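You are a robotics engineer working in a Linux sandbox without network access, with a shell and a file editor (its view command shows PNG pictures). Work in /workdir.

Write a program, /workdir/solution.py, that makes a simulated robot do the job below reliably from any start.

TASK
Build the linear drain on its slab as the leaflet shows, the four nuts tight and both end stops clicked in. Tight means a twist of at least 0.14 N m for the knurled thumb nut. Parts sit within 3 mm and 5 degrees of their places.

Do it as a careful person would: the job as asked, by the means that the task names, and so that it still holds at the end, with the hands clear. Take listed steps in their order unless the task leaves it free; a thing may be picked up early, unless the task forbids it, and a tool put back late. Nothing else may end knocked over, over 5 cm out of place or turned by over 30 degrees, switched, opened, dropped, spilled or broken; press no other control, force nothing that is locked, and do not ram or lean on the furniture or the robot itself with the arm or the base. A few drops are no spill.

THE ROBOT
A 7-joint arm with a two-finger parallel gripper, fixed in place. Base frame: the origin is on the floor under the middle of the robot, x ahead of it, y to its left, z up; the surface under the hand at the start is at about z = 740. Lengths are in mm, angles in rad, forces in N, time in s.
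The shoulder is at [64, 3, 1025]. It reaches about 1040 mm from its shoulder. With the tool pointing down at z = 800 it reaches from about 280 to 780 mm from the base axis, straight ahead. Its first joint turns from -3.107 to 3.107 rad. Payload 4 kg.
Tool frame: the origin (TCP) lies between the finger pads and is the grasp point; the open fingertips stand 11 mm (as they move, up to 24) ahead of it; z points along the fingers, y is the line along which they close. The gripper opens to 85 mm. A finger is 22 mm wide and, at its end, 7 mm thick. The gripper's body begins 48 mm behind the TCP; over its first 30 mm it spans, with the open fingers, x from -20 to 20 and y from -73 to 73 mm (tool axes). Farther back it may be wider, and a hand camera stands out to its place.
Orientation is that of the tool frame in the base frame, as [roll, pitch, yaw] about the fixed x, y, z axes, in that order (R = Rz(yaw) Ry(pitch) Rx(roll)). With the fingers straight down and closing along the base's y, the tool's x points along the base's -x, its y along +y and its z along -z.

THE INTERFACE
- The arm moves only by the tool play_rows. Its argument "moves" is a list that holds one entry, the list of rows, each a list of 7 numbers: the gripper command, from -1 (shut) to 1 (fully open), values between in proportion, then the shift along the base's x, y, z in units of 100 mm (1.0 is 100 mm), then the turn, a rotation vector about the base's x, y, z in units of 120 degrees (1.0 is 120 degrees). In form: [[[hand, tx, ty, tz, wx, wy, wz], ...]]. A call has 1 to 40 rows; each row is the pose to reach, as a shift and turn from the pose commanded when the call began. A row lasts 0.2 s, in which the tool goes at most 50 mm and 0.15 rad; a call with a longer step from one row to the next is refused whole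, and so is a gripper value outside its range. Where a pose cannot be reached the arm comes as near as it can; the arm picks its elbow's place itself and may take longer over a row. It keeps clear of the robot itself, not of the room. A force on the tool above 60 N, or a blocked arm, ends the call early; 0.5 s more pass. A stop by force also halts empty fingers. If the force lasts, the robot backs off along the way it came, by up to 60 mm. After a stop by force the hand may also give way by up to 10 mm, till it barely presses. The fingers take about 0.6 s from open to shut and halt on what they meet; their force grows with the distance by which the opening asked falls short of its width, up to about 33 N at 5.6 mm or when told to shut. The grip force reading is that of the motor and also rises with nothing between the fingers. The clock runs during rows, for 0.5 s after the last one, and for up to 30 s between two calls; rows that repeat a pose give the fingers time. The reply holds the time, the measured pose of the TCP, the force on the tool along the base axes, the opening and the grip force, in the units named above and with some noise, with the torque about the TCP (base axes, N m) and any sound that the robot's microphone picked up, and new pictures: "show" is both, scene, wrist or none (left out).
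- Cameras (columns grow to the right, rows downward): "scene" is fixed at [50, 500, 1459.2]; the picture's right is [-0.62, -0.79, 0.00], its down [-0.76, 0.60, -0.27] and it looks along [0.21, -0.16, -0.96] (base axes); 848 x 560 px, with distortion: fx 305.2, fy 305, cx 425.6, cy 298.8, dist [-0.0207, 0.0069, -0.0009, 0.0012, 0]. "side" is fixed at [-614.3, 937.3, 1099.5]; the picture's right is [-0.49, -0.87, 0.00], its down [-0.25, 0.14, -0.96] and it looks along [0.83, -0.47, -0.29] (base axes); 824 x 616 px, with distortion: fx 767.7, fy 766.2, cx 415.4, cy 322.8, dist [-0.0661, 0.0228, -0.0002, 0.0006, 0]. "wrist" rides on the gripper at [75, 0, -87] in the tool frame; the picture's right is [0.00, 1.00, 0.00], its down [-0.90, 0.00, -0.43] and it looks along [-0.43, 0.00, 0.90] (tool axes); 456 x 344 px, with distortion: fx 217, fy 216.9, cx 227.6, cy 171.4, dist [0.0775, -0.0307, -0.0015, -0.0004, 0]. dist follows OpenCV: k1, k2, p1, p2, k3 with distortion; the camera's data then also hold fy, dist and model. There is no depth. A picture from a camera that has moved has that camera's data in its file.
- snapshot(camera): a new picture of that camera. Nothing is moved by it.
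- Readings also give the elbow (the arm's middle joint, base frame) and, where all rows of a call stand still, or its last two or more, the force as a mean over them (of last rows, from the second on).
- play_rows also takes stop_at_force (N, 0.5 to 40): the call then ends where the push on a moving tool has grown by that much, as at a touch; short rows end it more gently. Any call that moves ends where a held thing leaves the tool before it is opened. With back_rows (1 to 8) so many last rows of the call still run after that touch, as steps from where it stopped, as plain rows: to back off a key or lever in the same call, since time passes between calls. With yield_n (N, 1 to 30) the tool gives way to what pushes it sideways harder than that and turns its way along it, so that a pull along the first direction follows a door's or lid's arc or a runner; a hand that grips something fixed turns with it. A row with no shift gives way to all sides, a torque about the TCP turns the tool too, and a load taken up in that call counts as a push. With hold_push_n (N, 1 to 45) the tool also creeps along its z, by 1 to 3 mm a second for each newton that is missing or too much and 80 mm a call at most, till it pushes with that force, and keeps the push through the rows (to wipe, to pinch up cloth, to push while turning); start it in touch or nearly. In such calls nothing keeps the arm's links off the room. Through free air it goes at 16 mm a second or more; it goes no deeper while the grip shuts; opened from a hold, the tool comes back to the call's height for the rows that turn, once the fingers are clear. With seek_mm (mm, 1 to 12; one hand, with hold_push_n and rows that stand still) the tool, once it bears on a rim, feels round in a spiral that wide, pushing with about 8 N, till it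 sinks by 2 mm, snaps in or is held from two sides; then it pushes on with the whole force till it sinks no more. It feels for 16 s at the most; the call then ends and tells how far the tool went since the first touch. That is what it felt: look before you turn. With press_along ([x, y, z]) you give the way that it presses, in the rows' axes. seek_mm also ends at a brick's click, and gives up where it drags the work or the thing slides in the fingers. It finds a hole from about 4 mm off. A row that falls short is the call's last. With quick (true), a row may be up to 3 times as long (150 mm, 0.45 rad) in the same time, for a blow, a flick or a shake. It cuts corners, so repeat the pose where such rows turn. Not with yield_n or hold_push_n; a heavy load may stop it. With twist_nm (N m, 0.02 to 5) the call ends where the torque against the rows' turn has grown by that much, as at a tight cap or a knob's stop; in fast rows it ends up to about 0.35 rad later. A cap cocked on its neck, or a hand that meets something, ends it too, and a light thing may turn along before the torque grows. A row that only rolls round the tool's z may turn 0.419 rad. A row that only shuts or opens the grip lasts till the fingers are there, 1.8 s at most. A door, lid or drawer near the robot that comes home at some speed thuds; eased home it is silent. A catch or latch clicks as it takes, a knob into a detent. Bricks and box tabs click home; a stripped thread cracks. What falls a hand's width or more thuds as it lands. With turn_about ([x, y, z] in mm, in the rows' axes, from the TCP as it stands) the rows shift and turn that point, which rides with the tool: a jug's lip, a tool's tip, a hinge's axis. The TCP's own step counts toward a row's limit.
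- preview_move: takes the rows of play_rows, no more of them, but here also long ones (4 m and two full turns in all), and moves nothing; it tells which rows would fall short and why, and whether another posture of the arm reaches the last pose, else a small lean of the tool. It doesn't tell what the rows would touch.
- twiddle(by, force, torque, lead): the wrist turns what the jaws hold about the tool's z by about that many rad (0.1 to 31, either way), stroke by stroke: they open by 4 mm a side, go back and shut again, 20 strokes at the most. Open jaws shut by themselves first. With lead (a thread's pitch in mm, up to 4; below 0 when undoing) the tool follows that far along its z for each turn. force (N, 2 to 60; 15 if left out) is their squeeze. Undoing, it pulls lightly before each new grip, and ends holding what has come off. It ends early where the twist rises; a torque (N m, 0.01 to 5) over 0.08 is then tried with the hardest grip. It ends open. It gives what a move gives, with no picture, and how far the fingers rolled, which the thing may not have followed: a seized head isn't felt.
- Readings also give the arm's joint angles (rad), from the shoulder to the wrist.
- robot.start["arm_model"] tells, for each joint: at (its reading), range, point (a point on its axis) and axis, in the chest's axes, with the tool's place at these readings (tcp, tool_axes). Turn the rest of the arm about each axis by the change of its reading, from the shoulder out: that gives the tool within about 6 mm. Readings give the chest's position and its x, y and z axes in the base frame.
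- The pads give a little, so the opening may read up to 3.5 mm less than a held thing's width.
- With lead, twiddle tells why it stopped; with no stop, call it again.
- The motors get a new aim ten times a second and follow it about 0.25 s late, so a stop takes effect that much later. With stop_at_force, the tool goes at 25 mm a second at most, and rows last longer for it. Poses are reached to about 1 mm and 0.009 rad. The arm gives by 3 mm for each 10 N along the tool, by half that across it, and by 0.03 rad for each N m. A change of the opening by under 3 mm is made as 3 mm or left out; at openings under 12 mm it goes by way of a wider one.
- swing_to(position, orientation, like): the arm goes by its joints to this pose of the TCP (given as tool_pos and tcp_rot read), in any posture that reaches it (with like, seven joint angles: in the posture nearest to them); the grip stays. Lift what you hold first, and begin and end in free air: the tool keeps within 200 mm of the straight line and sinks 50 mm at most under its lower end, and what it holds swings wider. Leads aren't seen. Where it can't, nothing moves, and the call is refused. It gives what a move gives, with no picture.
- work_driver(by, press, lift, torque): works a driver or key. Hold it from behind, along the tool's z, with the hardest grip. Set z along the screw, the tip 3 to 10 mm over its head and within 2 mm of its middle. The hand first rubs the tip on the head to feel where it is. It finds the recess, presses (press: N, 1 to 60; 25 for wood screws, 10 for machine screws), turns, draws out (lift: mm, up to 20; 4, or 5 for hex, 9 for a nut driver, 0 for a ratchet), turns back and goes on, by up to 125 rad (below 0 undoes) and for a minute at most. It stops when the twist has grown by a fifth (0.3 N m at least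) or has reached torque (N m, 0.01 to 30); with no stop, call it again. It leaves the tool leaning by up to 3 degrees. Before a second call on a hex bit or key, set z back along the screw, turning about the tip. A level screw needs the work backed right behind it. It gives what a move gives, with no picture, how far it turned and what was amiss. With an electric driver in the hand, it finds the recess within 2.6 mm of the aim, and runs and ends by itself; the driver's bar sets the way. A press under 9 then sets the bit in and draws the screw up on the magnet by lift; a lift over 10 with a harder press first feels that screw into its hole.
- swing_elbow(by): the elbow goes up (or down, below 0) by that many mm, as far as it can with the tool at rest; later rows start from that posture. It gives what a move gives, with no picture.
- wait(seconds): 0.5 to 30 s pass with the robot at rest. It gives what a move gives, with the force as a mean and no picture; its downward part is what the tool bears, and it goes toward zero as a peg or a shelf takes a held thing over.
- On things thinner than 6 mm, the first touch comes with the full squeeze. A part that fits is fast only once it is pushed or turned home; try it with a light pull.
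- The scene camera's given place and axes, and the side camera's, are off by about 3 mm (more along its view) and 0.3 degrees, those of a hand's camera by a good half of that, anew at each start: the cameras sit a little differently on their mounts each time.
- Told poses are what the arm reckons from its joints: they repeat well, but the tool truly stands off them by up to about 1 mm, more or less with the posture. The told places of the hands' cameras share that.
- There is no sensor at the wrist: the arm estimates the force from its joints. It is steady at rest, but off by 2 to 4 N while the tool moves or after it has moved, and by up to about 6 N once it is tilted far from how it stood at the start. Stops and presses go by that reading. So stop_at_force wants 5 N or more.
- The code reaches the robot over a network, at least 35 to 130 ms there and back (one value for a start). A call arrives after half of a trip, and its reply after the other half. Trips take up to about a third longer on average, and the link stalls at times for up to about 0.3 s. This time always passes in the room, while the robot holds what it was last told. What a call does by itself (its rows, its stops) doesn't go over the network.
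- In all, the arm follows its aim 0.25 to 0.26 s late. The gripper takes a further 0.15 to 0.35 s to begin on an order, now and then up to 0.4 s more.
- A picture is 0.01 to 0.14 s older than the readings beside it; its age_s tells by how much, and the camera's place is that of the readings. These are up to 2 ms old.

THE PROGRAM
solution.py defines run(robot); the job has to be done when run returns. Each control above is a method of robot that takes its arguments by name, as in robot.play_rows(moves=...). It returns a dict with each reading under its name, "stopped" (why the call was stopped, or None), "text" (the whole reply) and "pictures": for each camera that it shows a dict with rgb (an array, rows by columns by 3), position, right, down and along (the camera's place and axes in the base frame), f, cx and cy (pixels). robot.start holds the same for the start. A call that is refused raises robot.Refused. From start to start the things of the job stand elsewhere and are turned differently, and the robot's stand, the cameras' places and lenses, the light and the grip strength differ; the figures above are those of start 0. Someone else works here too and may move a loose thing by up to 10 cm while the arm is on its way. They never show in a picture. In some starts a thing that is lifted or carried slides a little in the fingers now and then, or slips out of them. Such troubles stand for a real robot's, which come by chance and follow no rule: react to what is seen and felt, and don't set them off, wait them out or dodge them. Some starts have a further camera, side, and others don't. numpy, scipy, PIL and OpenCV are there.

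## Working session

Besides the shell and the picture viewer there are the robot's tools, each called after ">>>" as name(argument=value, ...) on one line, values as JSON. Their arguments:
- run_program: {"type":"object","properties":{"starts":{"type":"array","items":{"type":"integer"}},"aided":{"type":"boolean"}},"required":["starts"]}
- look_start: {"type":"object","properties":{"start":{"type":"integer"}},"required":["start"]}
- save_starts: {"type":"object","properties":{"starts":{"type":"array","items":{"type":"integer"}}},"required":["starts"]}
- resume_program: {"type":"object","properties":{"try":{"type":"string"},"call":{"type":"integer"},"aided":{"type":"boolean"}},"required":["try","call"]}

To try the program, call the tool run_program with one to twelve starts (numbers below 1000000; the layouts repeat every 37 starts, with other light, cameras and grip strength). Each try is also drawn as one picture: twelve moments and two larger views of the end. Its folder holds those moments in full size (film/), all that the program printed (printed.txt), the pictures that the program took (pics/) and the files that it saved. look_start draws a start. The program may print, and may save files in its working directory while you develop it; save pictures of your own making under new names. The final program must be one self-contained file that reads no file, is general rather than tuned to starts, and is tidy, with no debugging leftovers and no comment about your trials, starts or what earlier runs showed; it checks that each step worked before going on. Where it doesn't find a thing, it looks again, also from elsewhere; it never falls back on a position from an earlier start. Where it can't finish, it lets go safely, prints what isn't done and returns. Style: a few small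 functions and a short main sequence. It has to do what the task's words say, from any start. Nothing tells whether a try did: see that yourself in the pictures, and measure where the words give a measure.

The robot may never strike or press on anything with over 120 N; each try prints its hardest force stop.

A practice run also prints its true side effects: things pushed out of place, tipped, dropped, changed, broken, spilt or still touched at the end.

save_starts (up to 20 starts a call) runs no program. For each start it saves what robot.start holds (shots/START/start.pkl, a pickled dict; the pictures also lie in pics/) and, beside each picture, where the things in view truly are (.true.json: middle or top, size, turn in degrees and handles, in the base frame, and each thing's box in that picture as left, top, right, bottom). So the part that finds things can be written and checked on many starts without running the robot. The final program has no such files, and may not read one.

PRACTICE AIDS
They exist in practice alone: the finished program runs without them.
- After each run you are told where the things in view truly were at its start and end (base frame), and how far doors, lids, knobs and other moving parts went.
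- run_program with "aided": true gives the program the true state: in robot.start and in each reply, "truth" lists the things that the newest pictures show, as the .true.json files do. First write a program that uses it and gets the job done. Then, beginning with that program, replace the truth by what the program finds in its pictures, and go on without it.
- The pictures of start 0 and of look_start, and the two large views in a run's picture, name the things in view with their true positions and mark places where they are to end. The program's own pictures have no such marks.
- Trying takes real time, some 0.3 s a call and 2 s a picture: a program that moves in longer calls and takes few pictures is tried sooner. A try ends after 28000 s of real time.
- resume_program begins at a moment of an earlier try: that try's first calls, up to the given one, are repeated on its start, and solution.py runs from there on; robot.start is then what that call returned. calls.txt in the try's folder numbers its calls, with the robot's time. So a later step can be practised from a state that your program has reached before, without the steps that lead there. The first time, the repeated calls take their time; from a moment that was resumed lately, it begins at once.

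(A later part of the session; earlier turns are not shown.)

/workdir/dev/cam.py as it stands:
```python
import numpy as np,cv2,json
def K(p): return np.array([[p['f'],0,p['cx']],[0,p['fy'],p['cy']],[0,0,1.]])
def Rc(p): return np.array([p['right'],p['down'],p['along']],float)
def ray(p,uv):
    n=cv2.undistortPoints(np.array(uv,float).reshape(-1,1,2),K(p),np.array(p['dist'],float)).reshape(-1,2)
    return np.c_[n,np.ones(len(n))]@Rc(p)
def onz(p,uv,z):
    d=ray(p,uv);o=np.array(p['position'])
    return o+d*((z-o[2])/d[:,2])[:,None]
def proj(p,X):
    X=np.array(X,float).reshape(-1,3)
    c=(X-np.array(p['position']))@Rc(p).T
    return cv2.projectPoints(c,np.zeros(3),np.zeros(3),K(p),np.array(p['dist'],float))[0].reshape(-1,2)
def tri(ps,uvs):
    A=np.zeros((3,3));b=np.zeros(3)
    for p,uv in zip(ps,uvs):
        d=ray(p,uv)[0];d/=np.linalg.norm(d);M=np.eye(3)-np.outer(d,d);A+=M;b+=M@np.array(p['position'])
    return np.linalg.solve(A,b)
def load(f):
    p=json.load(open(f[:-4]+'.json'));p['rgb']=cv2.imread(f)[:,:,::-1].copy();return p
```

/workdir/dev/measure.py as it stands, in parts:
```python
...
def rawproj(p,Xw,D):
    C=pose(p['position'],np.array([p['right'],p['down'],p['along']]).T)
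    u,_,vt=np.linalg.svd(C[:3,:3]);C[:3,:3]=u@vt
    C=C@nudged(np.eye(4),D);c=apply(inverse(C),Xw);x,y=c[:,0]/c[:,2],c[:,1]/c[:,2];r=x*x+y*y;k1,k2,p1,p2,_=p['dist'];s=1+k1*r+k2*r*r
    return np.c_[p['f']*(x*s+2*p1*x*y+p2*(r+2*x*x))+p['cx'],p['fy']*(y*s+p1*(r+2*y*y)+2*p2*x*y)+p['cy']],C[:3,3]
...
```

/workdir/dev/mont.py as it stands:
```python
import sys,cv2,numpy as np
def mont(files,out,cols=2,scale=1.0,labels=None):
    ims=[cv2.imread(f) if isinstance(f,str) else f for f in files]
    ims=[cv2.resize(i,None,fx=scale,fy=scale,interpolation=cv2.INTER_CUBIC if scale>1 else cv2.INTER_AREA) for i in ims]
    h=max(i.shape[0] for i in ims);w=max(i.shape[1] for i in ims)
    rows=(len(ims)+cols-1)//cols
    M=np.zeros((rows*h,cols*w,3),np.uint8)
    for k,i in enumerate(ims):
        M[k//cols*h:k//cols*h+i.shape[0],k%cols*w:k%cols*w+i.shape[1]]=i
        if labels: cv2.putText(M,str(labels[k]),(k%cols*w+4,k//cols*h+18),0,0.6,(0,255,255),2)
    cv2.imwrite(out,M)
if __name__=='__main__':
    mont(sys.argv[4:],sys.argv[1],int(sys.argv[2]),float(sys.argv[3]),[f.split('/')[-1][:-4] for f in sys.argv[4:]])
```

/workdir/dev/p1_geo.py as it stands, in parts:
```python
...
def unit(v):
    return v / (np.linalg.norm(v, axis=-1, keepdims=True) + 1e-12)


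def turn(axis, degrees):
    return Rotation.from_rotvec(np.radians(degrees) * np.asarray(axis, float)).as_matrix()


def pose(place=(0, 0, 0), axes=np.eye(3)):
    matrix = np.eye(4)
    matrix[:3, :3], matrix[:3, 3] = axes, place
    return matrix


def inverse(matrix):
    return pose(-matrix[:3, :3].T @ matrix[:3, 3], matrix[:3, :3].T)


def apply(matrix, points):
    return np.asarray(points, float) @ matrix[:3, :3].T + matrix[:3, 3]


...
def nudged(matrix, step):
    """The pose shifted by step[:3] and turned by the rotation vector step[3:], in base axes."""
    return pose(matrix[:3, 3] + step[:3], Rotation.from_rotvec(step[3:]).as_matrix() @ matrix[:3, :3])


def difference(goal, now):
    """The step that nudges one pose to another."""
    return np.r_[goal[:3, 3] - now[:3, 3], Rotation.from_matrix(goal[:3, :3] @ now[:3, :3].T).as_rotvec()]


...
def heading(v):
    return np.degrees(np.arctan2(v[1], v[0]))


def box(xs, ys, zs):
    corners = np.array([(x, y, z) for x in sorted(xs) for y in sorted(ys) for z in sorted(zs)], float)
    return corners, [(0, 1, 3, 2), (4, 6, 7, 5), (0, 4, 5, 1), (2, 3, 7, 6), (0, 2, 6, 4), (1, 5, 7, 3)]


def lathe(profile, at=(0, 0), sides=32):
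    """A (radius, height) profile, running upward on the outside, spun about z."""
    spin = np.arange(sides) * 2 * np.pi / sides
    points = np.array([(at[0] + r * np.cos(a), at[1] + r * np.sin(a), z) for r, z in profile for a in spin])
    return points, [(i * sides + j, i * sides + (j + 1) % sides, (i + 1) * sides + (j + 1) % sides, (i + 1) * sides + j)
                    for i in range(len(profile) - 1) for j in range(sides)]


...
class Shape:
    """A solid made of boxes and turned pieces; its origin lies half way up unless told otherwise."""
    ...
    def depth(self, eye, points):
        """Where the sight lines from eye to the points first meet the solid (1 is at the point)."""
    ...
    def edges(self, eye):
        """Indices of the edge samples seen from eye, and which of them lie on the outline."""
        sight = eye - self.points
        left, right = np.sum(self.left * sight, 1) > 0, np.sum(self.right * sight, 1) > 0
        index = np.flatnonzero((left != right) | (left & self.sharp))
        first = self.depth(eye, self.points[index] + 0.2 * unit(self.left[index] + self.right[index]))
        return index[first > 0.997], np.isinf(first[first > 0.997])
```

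```bash
cd /workdir; cat runs/011_start0/out.txt | tr -s ' '
```

```text
[0.4 0. 0. ] 1 0 cmd [0.4 0. 0. ] err [-0.4 0. 0. ] [0. 0. 0.] [0. 0. 0. 0. 0. 0. 0.] [-0.6, 0.9, 1.4] 11.8
[0.4 0. 0. ] 1 0 cmd [0.8 0. 0. ] err [-0.3 0.8 -0.1] [0. 0. 0.] [-2. 2. 0. -3. 0. 2. 0.] [-1.1, 0.6, 1.8] 12.6
[0.4 0. 0. ] 1 0 cmd [1.2 0. 0. ] err [0.1 0.2 0. ] [0. 0. 0.] [-4. 2. 0. -1. 0. 0. 1.] [-0.9, 1.1, 2.5] 13.3
[0.4 0. 0. ] 1 0 cmd [1.6 0. 0. ] err [-0.4 0.3 0.2] [0. 0. 0.] [-4. 2. 0. -1. 0. 0. 1.] [-0.9, 1.1, 2.6] 14.1
[0.4 0. 0. ] 1 0 cmd [2. 0. 0.] err [-0.8 0.3 0.1] [0. 0. 0.] [-4. 2. 0. -1. 0. 0. 1.] [-0.9, 1.1, 2.5] 14.8
[0.4 0. 0. ] 1 0 cmd [2.4 0. 0. ] err [0.6 0.4 0.1] [0. 0. 0.] [-6. 2. -2. -3. 0. 2. 5.] [-1.1, 0.9, 2.2] 15.6
[0.4 0. 0. ] 1 0 cmd [2.8 0. 0. ] err [0.1 0.4 0. ] [0. 0. 0.] [-6. 2. -2. -3. 0. 2. 3.] [-1.0, 0.9, 2.2] 16.3
[0.4 0. 0. ] 1 0 cmd [3.2 0. 0. ] err [-0.3 0.4 0.1] [0. 0. 0.] [-6. 2. -2. -3. 0. 2. 3.] [-1.1, 1.0, 2.2] 17.1
[0.4 0. 0. ] 1 0 cmd [3.6 0. 0. ] err [-0.7 0.4 0.1] [0. 0. 0.] [-6. 2. -2. -3. 0. 2. 3.] [-1.1, 0.9, 2.2] 17.8
[0.4 0. 0. ] 1 0 cmd [4. 0. 0.] err [ 0.3 0.5 -0.3] [0. 0. 0.] [-9. 3. -2. -5. 0. 2. 7.] [-0.8, 0.7, 2.0] 18.6
[0.4 0. 0. ] 1 0 cmd [4.4 0. 0. ] err [-0.2 0.5 -0.3] [0. 0. 0.] [-9. 3. -2. -5. 0. 2. 7.] [-0.8, 0.6, 2.0] 19.3
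[0.4 0. 0. ] 1 0 cmd [4.8 0. 0. ] err [-0.5 0.5 -0.2] [0. 0. 0.] [-9. 3. -2. -5. 0. 2. 7.] [-0.8, 0.6, 2.0] 20.1
[-0.4 0. 0. ] 1 0 cmd [4.4 0. 0. ] err [-0.2 0.5 -0.2] [0. 0. 0.] [-9. 3. -2. -5. 0. 2. 7.] [-0.8, 0.6, 2.1] 20.8
[-0.4 0. 0. ] 1 0 cmd [4. 0. 0.] err [ 0.3 0.5 -0.2] [0. 0. 0.] [-9. 3. -2. -5. 0. 2. 7.] [-0.7, 0.7, 2.0] 21.6
[-0.4 0. 0. ] 1 0 cmd [3.6 0. 0. ] err [ 0.6 0.5 -0.2] [0. 0. 0.] [-9. 3. -2. -5. 0. 2. 7.] [-0.7, 0.7, 2.0] 22.3
[-0.4 0. 0. ] 1 0 cmd [3.2 0. 0. ] err [-0.4 0.4 0.1] [0. 0. 0.] [-6. 2. -2. -3. 0. 2. 3.] [-0.2, 1.2, 2.0] 23.0
[-0.4 0. 0. ] 1 0 cmd [2.8 0. 0. ] err [0.1 0.4 0.1] [0. 0. 0.] [-6. 2. -2. -3. 0. 2. 3.] [-0.3, 1.2, 1.9] 23.8
[-0.4 0. 0. ] 1 0 cmd [2.4 0. 0. ] err [0.5 0.4 0. ] [0. 0. 0.] [-6. 2. -2. -3. 0. 2. 3.] [-0.2, 1.2, 1.9] 24.5
[-0.4 0. 0. ] 1 0 cmd [2. 0. 0.] err [-0.6 0.5 -0.1] [0. 0. 0.] [-4. 2. -2. -1. 0. 0. 1.] [-0.2, 1.9, 1.5] 25.3
[-0.4 0. 0. ] 1 0 cmd [1.6 0. 0. ] err [-0.1 0.6 0. ] [0. 0. 0.] [-4. 2. -2. -1. 0. 0. 1.] [-0.2, 1.9, 1.5] 26.0
[-0.4 0. 0. ] 1 0 cmd [1.2 0. 0. ] err [ 0.3 0.6 -0.1] [0. 0. 0.] [-4. 2. -2. -1. 0. 0. 1.] [-0.2, 1.9, 1.4] 26.8
[-0.4 0. 0. ] 1 0 cmd [0.8 0. 0. ] err [-0. 1. -0.1] [0. 0. 0.] [-2. 2. -2. -3. 0. 2. 0.] [-0.1, 1.1, 1.1] 27.5
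[-0.4 0. 0. ] 1 0 cmd [0.4 0. 0. ] err [ 0.5 0.9 -0.3] [0. 0. 0.] [-2. 2. -2. -3. 0. 2. 0.] [0.0, 1.1, 1.1] 28.3
[-0.4 0. 0. ] 1 0 cmd [0. 0. 0.] err [0.1 0.1 0. ] [0. 0. 0.] [ 0. 0. -2. 0. 0. -2. -2.] [0.1, 0.9, 0.3] 29.0
[ 0. 0. -10.] 1 0 cmd [ 0. 0. -10.] err [ 0.1 0.5 -0.5] [0. 0. 0.] [ -4. 16. -6. 9. -2. -25. 1.] [-1.1, 1.0, 3.0] 29.8
[ 0. 0. 10.] 1 0 cmd [0. 0. 0.] err [-0.1 0.4 0.8] [0. 3. 0.] [-4. 0. -6. -3. 1. 3. 0.] [-1.1, 2.0, 0.7] 30.5
[ 0. 0. -10.] 1 0 cmd [ 0. 0. -10.] err [-0.3 -0.1 -0.2] [-3. 6. -0.] [ -9. 17. -11. 6. -2. -16. 1.] [-1.2, 0.9, 1.8] 31.2
[ 0. 0. 10.] 1 0 cmd [0. 0. 0.] err [0.3 0.7 0.7] [-2. 5. -0.] [-7. 3. -9. -8. 1. 9. -2.] [-1.4, 0.9, 0.2] 32.0
[ 0. 0. -10.] 1 0 cmd [ 0. 0. -10.] err [0.1 0.4 0. ] [-5. 5. 0.] [-11. 17. -13. 2. 0. -14. 0.] [-1.8, 2.1, 0.9] 32.7
[ 0. 0. 10.] 1 0 cmd [0. 0. 0.] err [0.3 0.5 0.1] [-2. 5. -0.] [ -9. 3. -11. -8. 3. 7. -4.] [-2.1, 1.3, 0.7] 33.5
[ 0. 0. -10.] 5 3 cmd [ 0. 0. -10.] err [-0.1 0.2 0. ] [-2. 5. -0.] [-11. 16. -14. 4. 1. -16. -2.] [-1.4, 1.9, 0.2] 35.6
[ 0. 0. 10.] 5 3 cmd [0. 0. 0.] err [ 0.2 0.5 -0.1] [-2. 5. -0.] [-11. 3. -14. -7. 5. 7. -4.] [-1.0, 1.1, 0.0] 37.8
[ 0. 0. -10.] 5 3 cmd [ 0. 0. -10.] err [-0. 0.5 -0.4] [-2. 5. -0.] [-13. 17. -18. 2. 3. -16. -2.] [-1.6, 1.5, 0.7] 39.9
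[ 0. 0. 10.] 5 3 cmd [0. 0. 0.] err [-0.1 0.6 0.1] [-2. 5. -0.] [-13. 3. -16. -7. 7. 7. -7.] [-1.9, 1.1, 1.1] 42.1
[ 0. 0. -10.] 5 3 cmd [ 0. 0. -10.] err [-0.2 0.6 -0.2] [-2. 5. -0.] [-14. 17. -20. 2. 5. -16. -6.] [-1.1, 0.6, 1.3] 44.2
[ 0. 0. 10.] 5 3 cmd [0. 0. 0.] err [-0.5 0.3 0.1] [-2. 5. -0.] [-13. 2. -18. -7. 8. 7. -9.] [-0.6, 1.8, -0.1] 46.4
[ 0. 0. -3.] 2 0 cmd [ 0. 0. -3.] err [-0.4 0.3 0.3] [-3. 6. -0.] [-13. 7. -20. -5. 8. 2. -7.] [-1.0, 1.4, 1.2] 47.3
[ 0. 0. -3.] 2 0 cmd [ 0. 0. -6.] err [-0.4 0.4 -0.5] [-5. 5. 0.] [-14. 12. -21. -1. 8. -7. -7.] [-2.4, 1.0, 1.1] 48.2
[ 0. 0. -3.] 2 0 cmd [ 0. 0. -9.] err [-0.3 0.5 0.2] [-3. 6. -0.] [-14. 16. -21. 0. 7. -12. -7.] [-2.2, 1.7, 0.9] 49.2
[ 0. 0. -3.] 2 0 cmd [ 0. 0. -12.] err [-0.1 1. -0.1] [-2. 5. -0.] [-16. 19. -23. 4. 7. -21. -6.] [-1.3, 2.1, 0.6] 50.1
[ 0. 0. -3.] 2 0 cmd [ 0. 0. -15.] err [-0.4 0.9 -0.1] [-2. 5. -0.] [-16. 24. -25. 6. 5. -28. -6.] [-1.4, 2.1, 1.3] 51.1
[ 0. 0. -3.] 2 0 cmd [ 0. 0. -18.] err [-0.2 0.5 -0.3] [-5. 5. 0.] [-16. 30. -25. 9. 5. -35. -4.] [-1.2, 1.2, 1.3] 52.0
[0. 0. 0.] 1 5 cmd [ 0. 0. -18.] err [-0.1 0.7 0. ] [-2. 5. -0.] [-16. 28. -25. 9. 5. -35. -6.] [-1.2, 1.2, 1.3] 53.8
[0. 0. 0.] 1 5 cmd [ 0. 0. -18.] err [-0.1 0.7 0. ] [-2. 5. -0.] [-16. 28. -25. 9. 5. -35. -6.] [-1.1, 1.3, 1.3] 55.5
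[0. 0. 0.] 1 5 cmd [ 0. 0. -18.] err [-0.1 0.7 0. ] [-2. 5. -0.] [-16. 28. -25. 9. 5. -35. -6.] [-1.1, 1.3, 1.3] 57.3
[ 0. 0. 18.] 1 0 cmd [0. 0. 0.] err [-0. -0.2 -0.1] [-2. 5. -0.] [-2. 3. 0. -5. -6. 7. 3.] [-1.5, 1.3, 1.0] 58.0
[ 0. 0. -18.] 1 0 cmd [ 0. 0. -18.] err [ 0.2 0.2 -0.3] [-5. 5. 0.] [ -7. 30. -7. 11. -11. -33. 8.] [-2.3, 1.0, -0.3] 59.3
[ 0. 0. 18.] 1 0 cmd [0. 0. 0.] err [ 0.1 -0.2 0. ] [-2. 5. -0.] [-6. 3. -4. -5. -2. 7. 1.] [-1.7, 1.6, 0.3] 60.0
[ 0. 0. -18.] 1 0 cmd [ 0. 0. -18.] err [-0. -0.1 0. ] [-5. 5. 0.] [ -9. 28. -11. 11. -6. -33. 5.] [-1.1, 2.3, 1.0] 61.3
[ 0. 0. 18.] 1 0 cmd [0. 0. 0.] err [ 0.1 -0.1 -0.5] [-2. 5. -0.] [-7. 3. -9. -5. 1. 5. 0.] [-1.3, 1.4, 0.1] 62.0
[ 0. 0. -18.] 1 0 cmd [ 0. 0. -18.] err [ 0.1 0.3 -0.3] [-5. 5. 0.] [-13. 30. -16. 11. -4. -35. 3.] [-1.0, 1.2, 0.3] 63.3
```

```bash
cd /workdir
cat > dev/p2_shapes.py <<'E'
from p1_geo import *


# ---------------------------------------------------------------- what the things look like

SIDES = (1, -1)
STUDS = [(85 * a, 56.5 * b) for a in SIDES for b in SIDES]


def tube(outer, inner, low, high, at=(0, 0), sides=32):
    return lathe([(inner, low), (outer, low), (outer, high), (inner, high), (inner, low)], at, sides)


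def slab_shape():
    return Shape([box((-170, 170), (-95, 95), (-20, 0)), lathe([(31, 0), (31, 22), (25, 22), (25, 1.5), (0, 1.5)])]
                 + [lathe([(2.8, 0), (2.8, 48), (0, 48)], at, 12) for at in STUDS], 4, centred=False)


def channel_shape():
    pieces = [box((-140, 140), (-26, 26), (16, 19)), lathe([(17, 19), (17, 19.1), (0, 19.1)]),
              lathe([(0, 0), (20, 0), (20, 16)])]
    for a in SIDES:
        pieces += [box((-140, 140), (26 * a, 29 * a), (16, 47))]
        pieces += [box(((x - 2) * a, (x + 2) * a), (-26, 26), (19, 21)) for x in (60, 82)]
    for x, y in STUDS:
        pieces += [box((x - 12, x + 12), (29 * np.sign(y), 68 * np.sign(y)), (16, 18)),
                   lathe([(4, 18), (4, 18.1), (0, 18.1)], (x, y), 16)]
    return Shape(pieces, 4)


def carrier_shape():
    return Shape([box((-123, 123), (-21, 21), (0, 2))] + [box((-125, 125), (21 * a, 23 * a), (0, 9)) for a in SIDES]
                 + [box((123 * a, 125 * a), (-21, 21), (0, 9)) for a in SIDES], 4)


def bridge_shape():
    return Shape([box((-8, 8), (-25.5, 25.5), (13.5, 23.5))]
                 + [box((-8, 8), (15 * a, 25.5 * a), (0, 13.5)) for a in SIDES]
                 + [box((-8, 8), (23.5 * a, 25.5 * a), (23.5, 27.5)) for a in SIDES])


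SHAPES = {
    'slab': slab_shape(),
    'seal': Shape([lathe([(20.4, 0), (24.3, 0), (24.3, 14), (27.7, 14), (27.7, 22), (21, 22), (20.4, 0)])]),
    'sleeve': Shape([lathe([(3.4, 0), (8.5, 0), (8.5, 32), (3.4, 32), (3.4, 0)], sides=24)]),
    'channel': channel_shape(),
    'nut': Shape([lathe([(3.2, 0), (7, 0), (7, 10), (10.6, 10), (10.6, 28), (3.2, 28), (3.2, 0)], sides=24)]),
    'end stop': Shape([box((-5, 5), (-25.5, 25.5), (0, 32))]),
    'trap': Shape([lathe([(0, 0), (16.3, 0), (16.5, 17), (21.5, 17), (21.5, 27), (14, 27), (14, 3), (0, 3)])]),
    'sieve': Shape([lathe([(0, 0), (13.5, 0), (13.5, 15.6), (19, 15.6), (19, 18), (6, 18), (6, 30), (0, 30)])]),
    'bridge': bridge_shape(),
    'carrier': carrier_shape(),
    'strip': Shape([box((-39.5, 39.5), (-19.5, 19.5), (0, 12))]),
}


def fingertip(width):
    """How far the fingertips stand ahead of the TCP."""
    return 11 + 52 * (np.sqrt(1 - (width / 114.3 - 0.087) ** 2) - 0.755)


def finger_blocks(width):
    """Pads, fingers and their links in tool axes."""
    tip, inner = fingertip(width), width / 2
    spans = ((11, inner, inner + 7, tip - 38, tip), (11, inner + 7, inner + 10, tip - 9, tip - 5),
             (11, inner + 7, inner + 13.5, tip - 42, tip - 9), (20, inner - 4, inner + 30, -75, tip - 42))
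    return [box((-x, x), (a * y0, a * y1), (z0, z1)) for a in SIDES for x, y0, y1, z0, z1 in spans]
E
cat > dev/t1.py <<'E'
import sys,glob; sys.path.insert(0,'/workdir/dev')
from p2_shapes import *
from cam import *
from measure import rawproj
from mont import mont
fs=sorted(glob.glob('/workdir/runs/010_start0/pics/*wrist.png'))[1:]
log=[l for l in open('/workdir/runs/010_start0/log.txt') if l.startswith('go')][1:9]
import re
ims=[]
for f,l in zip(fs,log):
    w=float(re.search(r'width: ([\d.]+)',l).group(1));p=load(f)
    tp=eval(re.search(r'tool_pos: (\[.*?\])',l).group(1));tr=eval(re.search(r'tcp_rot: (\[.*?\])',l).group(1))
    T=pose(tp,Rotation.from_euler('xyz',tr).as_matrix())
    im=cv2.resize(((p['rgb'][:,:,::-1]/255.)**.6*255).astype(np.uint8),None,fx=2,fy=2,interpolation=cv2.INTER_CUBIC)
    for pts,_ in finger_blocks(w)[:4]:
        u=rawproj(p,apply(T,pts),np.array([-0.07,0.18,-4.2,-0.002,0.001,0.002]))[0]
        cv2.polylines(im,[cv2.convexHull(((u+.5)*2).astype(np.int32))],True,(0,0,255),1)
    ims.append(im[300:,0:912]);print(w)
mont(ims,'/workdir/dev/m1.png',2)
E
python3 dev/t1.py
```

```text
85.2
70.4
58.3
43.1
30.4
20.5
10.5
0.0
```

View /workdir/dev/m1.png

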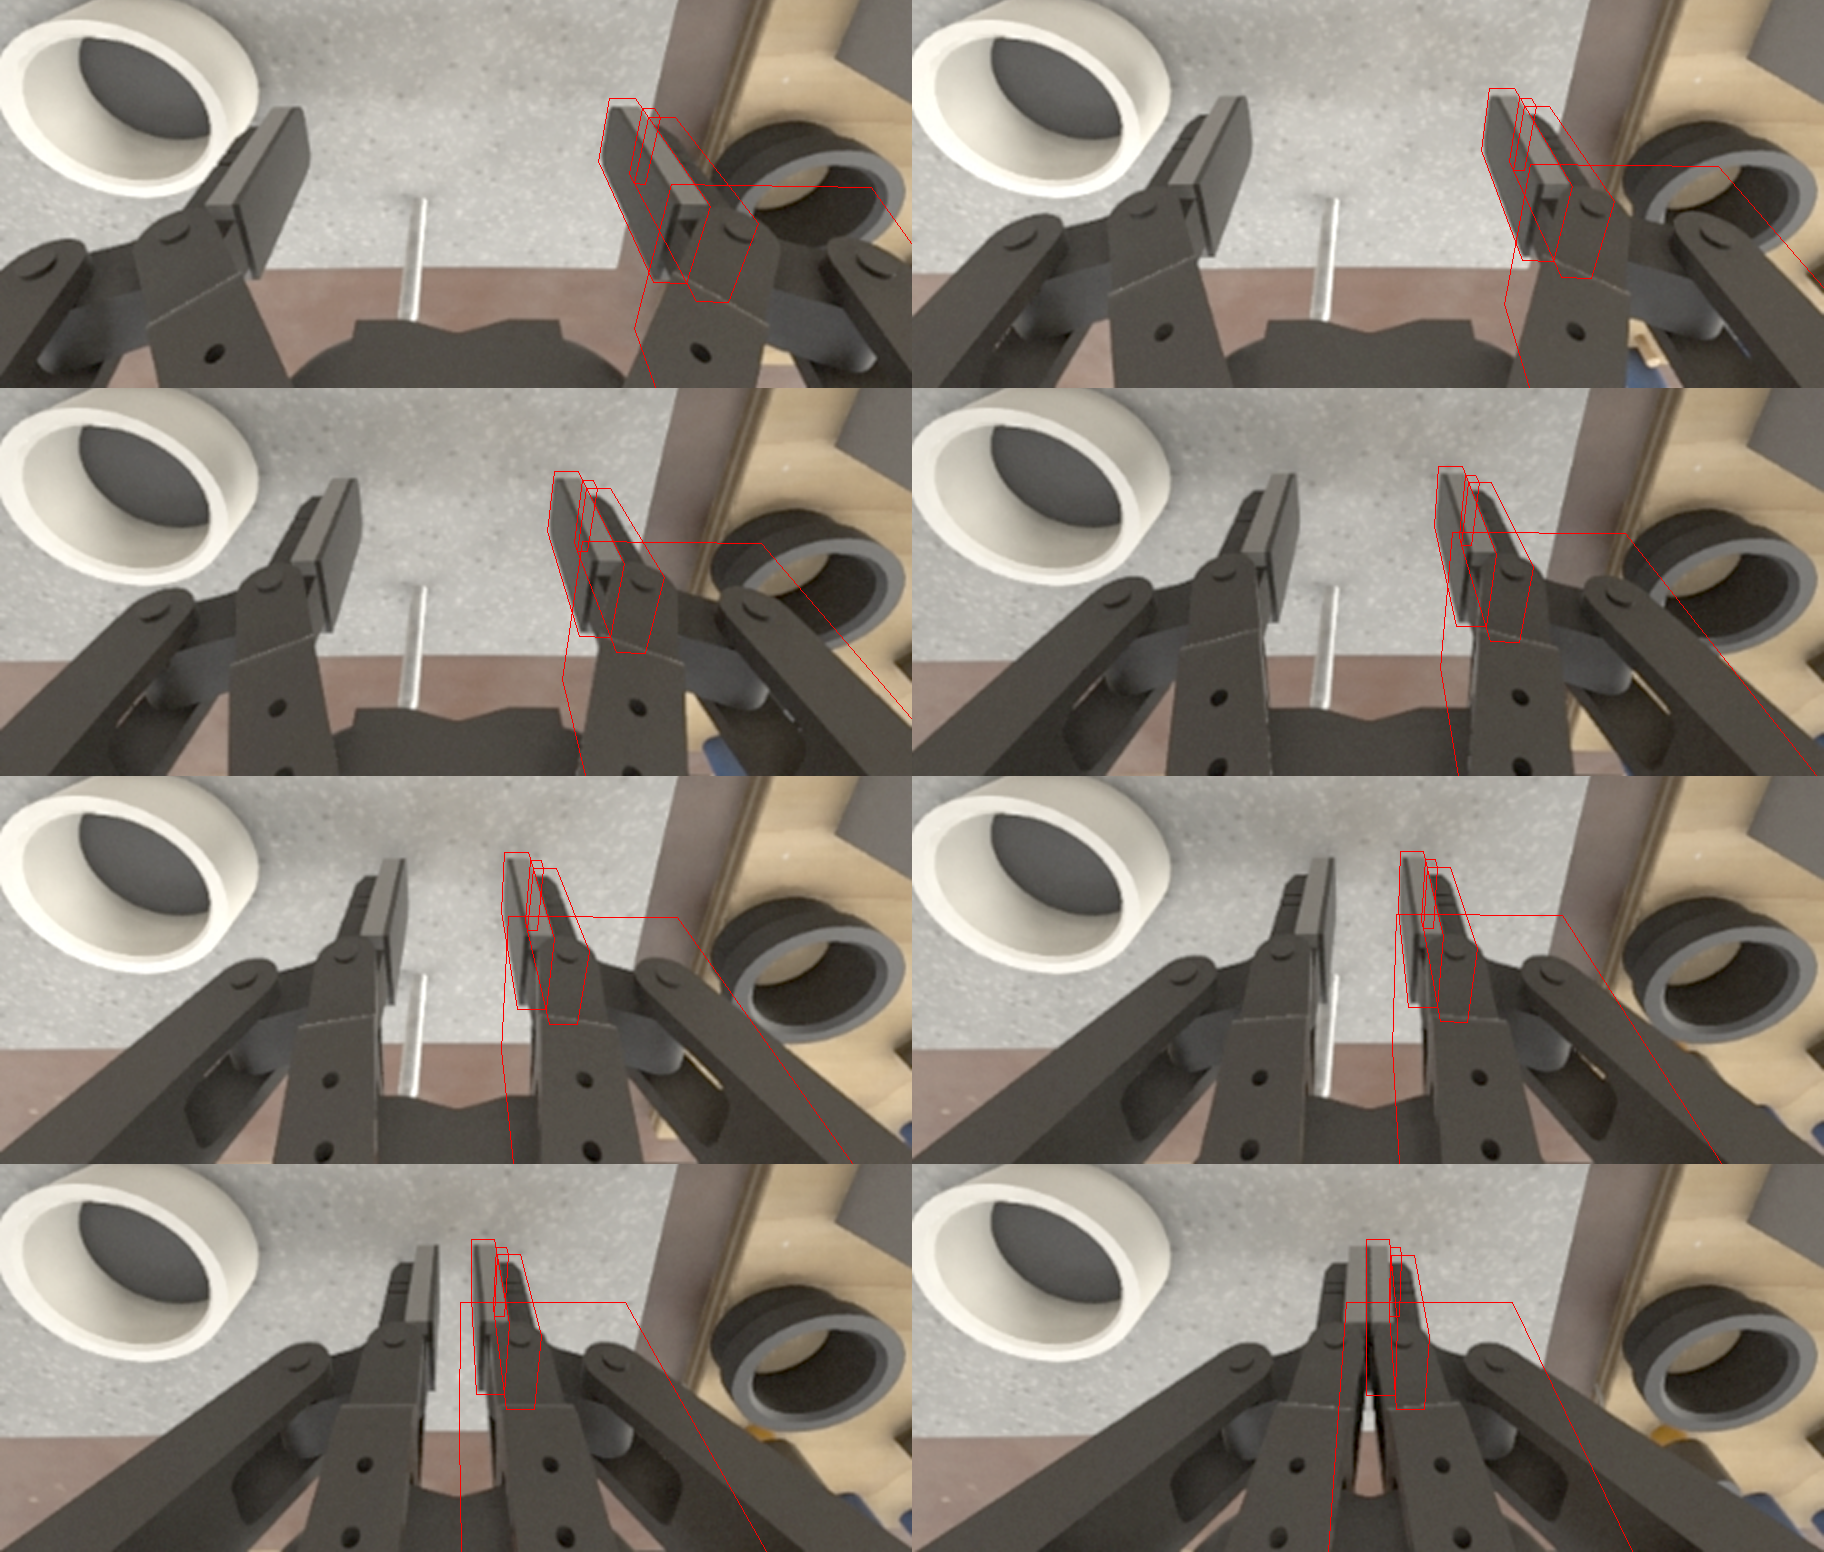

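```bash
cd /workdir; python3 - <<'E'
s=open('dev/p2_shapes.py').read()
s=s.replace("(11, inner + 7, inner + 13.5, tip - 42, tip - 9), (20, inner - 4, inner + 30, -75, tip - 42))",
"(10, inner + 7, inner + 13.5, tip - 42, tip - 9), (12, inner + 3, inner + 34, -60, tip - 39),\n             (20, 0, 64 + inner / 4, -80, tip - 72 + inner / 3))")
open('dev/p2_shapes.py','w').write(s)
E
cat > dev/p3_view.py <<'E'
from p2_shapes import *


# ---------------------------------------------------------------- pictures and fitting

class Camera:
    """What is learnt about the hand's camera: its mounting error and the colour of the light."""

    def __init__(self):
        self.error, self.grey = np.eye(4), np.ones(3)


class View:
    """One picture of the hand's camera, freed of distortion, with the fingers masked out."""

    def __init__(self, picture, tool, width, camera):
        axes = np.array([picture['right'], picture['down'], picture['along']]).T
        self.told, self.tool, self.camera = pose(picture['position'], Rotation.from_matrix(axes).as_matrix()), tool, camera
        self.focal = np.array([picture['f'], picture.get('fy', picture['f'])])
        self.centre = np.array([picture['cx'], picture['cy']])
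        lens = np.r_[np.c_[np.diag(self.focal), self.centre], [Z]]
        size = picture['rgb'].shape[1::-1]
        maps = cv2.initUndistortRectifyMap(lens, np.array(picture.get('dist', [0] * 5), float), None, lens, size, cv2.CV_32F)
        self.rgb = cv2.remap(picture['rgb'].astype(np.float32), *maps, cv2.INTER_CUBIC, borderMode=cv2.BORDER_REPLICATE)
        free = cv2.remap(np.ones(size[::-1], np.uint8), *maps, cv2.INTER_NEAREST)
        for corners, _ in finger_blocks(width):
            cv2.fillConvexPoly(free, cv2.convexHull(self.project(apply(tool, corners)).round().astype(np.int32)), 0)
        self.free = cv2.erode(free, np.ones((5, 5), np.uint8), borderValue=0).astype(np.float32)

    @property
    def pose(self):
        return self.told @ self.camera.error

    @property
    def eye(self):
        return self.pose[:3, 3]

    def project(self, points):
        local = apply(inverse(self.pose), points)
        return local[..., :2] / np.maximum(local[..., 2:], 1) * self.focal + self.centre

    def on_level(self, pixels, height):
        rays = np.c_[(np.asarray(pixels) - self.centre) / self.focal, np.ones(len(pixels))] @ self.pose[:3, :3].T
        return self.eye + rays * (height - self.eye[2]) / np.minimum(rays[:, 2:], -0.05)

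    def sees(self, points):
        return sample(self.free, self.project(points)) > 0.9


def sample(image, pixels, how=cv2.INTER_LINEAR):
    """The image's values at pixel positions, zero outside."""
    flat = np.asarray(pixels, np.float32).reshape(-1, 2)
    padded = np.concatenate([flat, np.zeros((256 - len(flat) % 256, 2), np.float32)]).reshape(-1, 256, 2)
    values = cv2.remap(image, padded, None, how).reshape((-1,) + image.shape[2:])
    return values[:len(flat)].reshape(np.shape(pixels)[:-1] + image.shape[2:])


def in_sight(view, points, blockers):
    """Which points are in the picture and hidden by none of the (shape, pose) blockers."""
    seen = view.sees(points)
    for shape, place in blockers:
        eye, local = apply(inverse(place), view.eye), apply(inverse(place), points)
        near = seen & (np.linalg.norm(np.cross(unit(local - eye), eye), axis=1) < shape.radius)
        if near.any():
            seen[near] = shape.depth(eye, local[near]) > 0.99
    return seen


def edge_matches(view, shape, place, reach, blockers):
    """For each visible edge point: the way across it, how far off the picture's edge is, its strength and weight."""
    index, _ = shape.edges(apply(inverse(place), view.eye))
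    index = index[in_sight(view, apply(place, shape.points[index]), blockers)]
    points = apply(place, shape.points[index])
    pixels = view.project(points)
    stretch = view.project(points + shape.stretches[index] @ place[:3, :3].T) - pixels
    along = unit(stretch)
    across = along[:, ::-1] * (-1, 1)
    steps = np.arange(-reach - 1, reach + 1.1, 0.5)
    lines = pixels[:, None] + steps[:, None] * across[:, None]
    ahead, middle, behind = (sample(view.rgb, lines + k * along[:, None], cv2.INTER_CUBIC) for k in (1, 0, -1))
    profile = (ahead + middle + behind) / 3
    slope = np.linalg.norm(profile[:, 2:] - profile[:, :-2], axis=2)
    askew = np.linalg.norm(ahead - behind, axis=2)[:, 2:-2] / 2
    before, peak, after = slope[:, :-2], slope[:, 1:-1], slope[:, 2:]
    clear = np.maximum(peak - askew - 1, 0) * (peak >= before) * (peak > after) * (sample(view.free, lines[:, 2:-2]) > 0.5)
    strength = clear / (clear + 4 + 0.03 * profile[:, 2:-2].sum(2) / 3)
    offsets = steps[2:-2] + 0.25 * (before - after) / np.minimum(before - 2 * peak + after, -1e-6)
    best = np.arange(len(index)), (strength ** 2 * np.exp(-(steps[2:-2] / reach) ** 2)).argmax(1)
    return points, across, offsets[best].clip(-reach, reach), strength[best], np.linalg.norm(stretch, axis=1).clip(0, 4)


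def edge_slopes(view, points, across, middle):
    """How edge points move across their edges as the thing, and as the camera, shifts and turns."""
    local = apply(inverse(view.pose), points)
    flat = across * view.focal / local[:, 2:]
    slope = np.c_[flat, -np.sum(flat * local[:, :2], 1) / local[:, 2]]
    outer = slope @ view.pose[:3, :3].T
    return np.c_[outer, np.cross(points - middle, outer), -slope, -np.cross(local, slope)]


def fit(views, shape, start, slack, reach=4, blockers=(), axes=np.eye(3), calibrate=False):
    """Lays a shape's edges on those of the pictures. slack is the doubt in mm and degrees along and about the axes.

    Returns the pose, the share of its edges that the pictures bear out and their length in pixels."""
    spread = np.r_[slack[:3], np.radians(slack[3:]), np.array([3, 3, 3, 0.005, 0.005, 0.005]) * calibrate] + 1e-7
    basis = np.kron(np.diag([1, 1, 0, 0]), axes) + np.kron(np.diag([0, 0, 1, 1]), np.eye(3))
    place, camera, state = start, views[0].camera, np.zeros(12)
    mount = camera.error
    for span in np.maximum(np.round(2 * reach * np.array([1, 1, 0.7, 0.5, 0.3, 0, 0])) / 2, 1.5):
        matches = [edge_matches(view, shape, place, span, blockers) for view in views]
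        slopes = np.concatenate([edge_slopes(view, *match[:2], place[:3, 3]) for view, match in zip(views, matches)])
        slopes = slopes @ basis * spread
        offsets, strength, length = (np.concatenate([match[k] for match in matches]) for k in (2, 3, 4))
        step = np.zeros(12)
        for scale in (span, span / 2, span / 3, span / 3):
            weights = length * strength ** 2 / (1 + ((offsets - slopes @ step) / scale) ** 2) ** 2 / (4 * scale)
            step = np.linalg.solve((slopes.T * weights) @ slopes + np.eye(12), (slopes.T * weights) @ offsets - state)
        state += step
        change = basis @ (state * spread)
        place = nudged(start, change[:6])
        if calibrate:
            camera.error = mount @ nudged(np.eye(4), change[6:])
    borne = length * strength * np.exp(-((offsets - slopes @ step) / 0.9) ** 2)
    return place, borne.sum() / (length.sum() + 20), length.sum()
E
cat > dev/dv.py <<'E'
# dev helpers for the tidy library
import sys,glob,json,re,time
from p3_view import *
from cam import load
from mont import mont
np.set_printoptions(precision=2,suppress=True,linewidth=200)
CAM=pose((75,0,-87),np.array([[0,1,0],[-.902,0,-.4318],[-.4318,0,.902]]).T)
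def loadview(f,camera,width=85):
    p=load(f);C=pose(p['position'],Rotation.from_matrix(np.array([p['right'],p['down'],p['along']]).T).as_matrix())
    return View(p,C@inverse(CAM),width,camera)
def draw(view,things,k=2,crop=None,size=None):
    U=[]
    for shape,place in things:
        i,o=shape.edges(apply(inverse(place),view.eye));u=view.project(apply(place,shape.points[i]));U.append(u[sample(view.free,u)>.5])
    lo=np.zeros(2,int);im=view.rgb.clip(0,255).astype(np.uint8)[:,:,::-1]
    if crop is not None:
        c=view.project(things[0][1][:3,3]);r=int(crop*217/np.linalg.norm(things[0][1][:3,3]-view.eye));lo=(c-r).astype(int)
        im=cv2.getRectSubPix(im,(2*r+1,2*r+1),tuple(map(float,lo+r)));k=size/(2*r+1)
    im=cv2.resize(im,None,fx=k,fy=k,interpolation=cv2.INTER_CUBIC)
    for u in U:
        for a in u: cv2.circle(im,tuple(((a-lo+.5)*k).astype(int)),1 if k>2.5 else 0,(0,0,255),-1)
    return im
def show(T): 
    return f"{T[:3,3]} z{T[:3,2]} yaw{heading(T[:3,0]):.2f}"
E
cat > dev/t2.py <<'E'
from dv import *
cam=Camera();d='/workdir/runs/006_start0/pics/'
V={int(f[-13:-10]):loadview(f,cam) for f in sorted(glob.glob(d+'*wrist.png'))}
vs=[V[k] for k in (5,6,8,9,11)]
t=time.time();T=pose((187,520,760),turn(Z,-44))
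T,s,n=fit(vs,SHAPES['slab'],T,(10,10,3,.3,.3,5),8);print(show(T),s,n,time.time()-t)
T,s,n=fit(vs,SHAPES['slab'],T,(10,10,3,.3,.3,5),4,calibrate=True);print(show(T),s,n,difference(cam.error,np.eye(4))*[1,1,1,1e3,1e3,1e3])
T,s,n=fit(vs,SHAPES['slab'],T,(10,10,3,.3,.3,5),2,calibrate=True);print(show(T),s,n,difference(cam.error,np.eye(4))*[1,1,1,1e3,1e3,1e3])
for v in vs: print(show(fit([v],SHAPES['slab'],T,(5,5,.01,.01,.01,2),2)[0]))
ims=[draw(V[6],[(SHAPES['slab'],T)])]
for name,c,yaw,ks in (('channel',(-81,747,779),43,(15,16,18,20)),('carrier',(2,659,756.5),43,(15,16,18,25,26))):
    P,s,n=fit([V[k] for k in ks],SHAPES[name],pose(c,turn(Z,yaw)),(5,5,3,1,1,3),4);print(name,show(P),s,n)
    ims+=[draw(V[k],[(SHAPES[name],P)]) for k in ((18,20) if name=='channel' else (26,))]
mont(ims,'/workdir/dev/m1.png',2)
for name,c,yaw in (('seal',(312,330,763),0),('sleeve',(282,209,768),0),('bridge',(451,298,766),-45),('trap',(382,269,765),0),('sieve',(435,216,767),0),('strip',(488,375,758),45),('nut',(276,282,766),0)):
    t=time.time();P,s,n=fit([V[k] for k in V if k>=30],SHAPES[name],pose(c,turn(Z,yaw)),(5,5,5,10,10,10),4);print(name,show(P),round(s,2),n,time.time()-t)
E
cd dev; python3 t2.py
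```

```text
[184.88 522.81 756.32] z[-0.  0.  1.] yaw-45.11 0.5166249453823349 6155.991122247367 0.10827183723449707
[185.25 522.46 759.78] z[-0.  0.  1.] yaw-45.08 0.7463604425135412 6108.977686423201 [-0.24  0.23 -4.34 -2.23  1.86  0.13]
[185.24 522.46 759.88] z[-0. -0.  1.] yaw-45.08 0.7458897191303319 6108.463107743083 [-0.25  0.29 -4.45 -2.15  1.9   0.07]
[185.26 522.49 759.88] z[-0. -0.  1.] yaw-45.02
[185.23 522.46 759.88] z[-0. -0.  1.] yaw-45.03
[185.34 522.35 759.88] z[-0. -0.  1.] yaw-45.11
[185.17 522.48 759.88] z[-0. -0.  1.] yaw-45.16
[185.37 522.69 759.88] z[-0. -0.  1.] yaw-45.04
channel [-79.41 747.05 782.37] z[-0.04  0.04  1.  ] yaw43.03 0.4144493380768684 7178.623327964049
carrier [  3.98 658.6  754.15] z[ 0.01 -0.01  1.  ] yaw43.11 0.564159960988017 5057.274770920625
seal [312.72 329.03 763.98] z[ 0.02 -0.01  1.  ] yaw0.93 0.51 3085.733533426324 0.072784423828125
sleeve [283.03 207.82 768.04] z[0.01 0.   1.  ] yaw-1.26 0.58 1177.2093468803992 0.05100226402282715
bridge [451.65 297.24 766.4 ] z[-0.01 -0.01  1.  ] yaw-44.76 0.53 2547.621354751054 0.05384659767150879
trap [382.23 267.53 766.03] z[ 0.03 -0.01  1.  ] yaw-0.49 0.44 4414.3500714386755 0.07918548583984375
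sieve [435.41 214.56 767.54] z[0.   0.01 1.  ] yaw-1.64 0.55 2096.928468984849 0.06098818778991699
strip [488.6  373.65 757.92] z[0. 0. 1.] yaw44.91 0.6 2209.1601661323366 0.05071377754211426
nut [277.83 280.86 766.4 ] z[0.01 0.   1.  ] yaw-2.42 0.51 1292.1028927538914 0.05299830436706543
```

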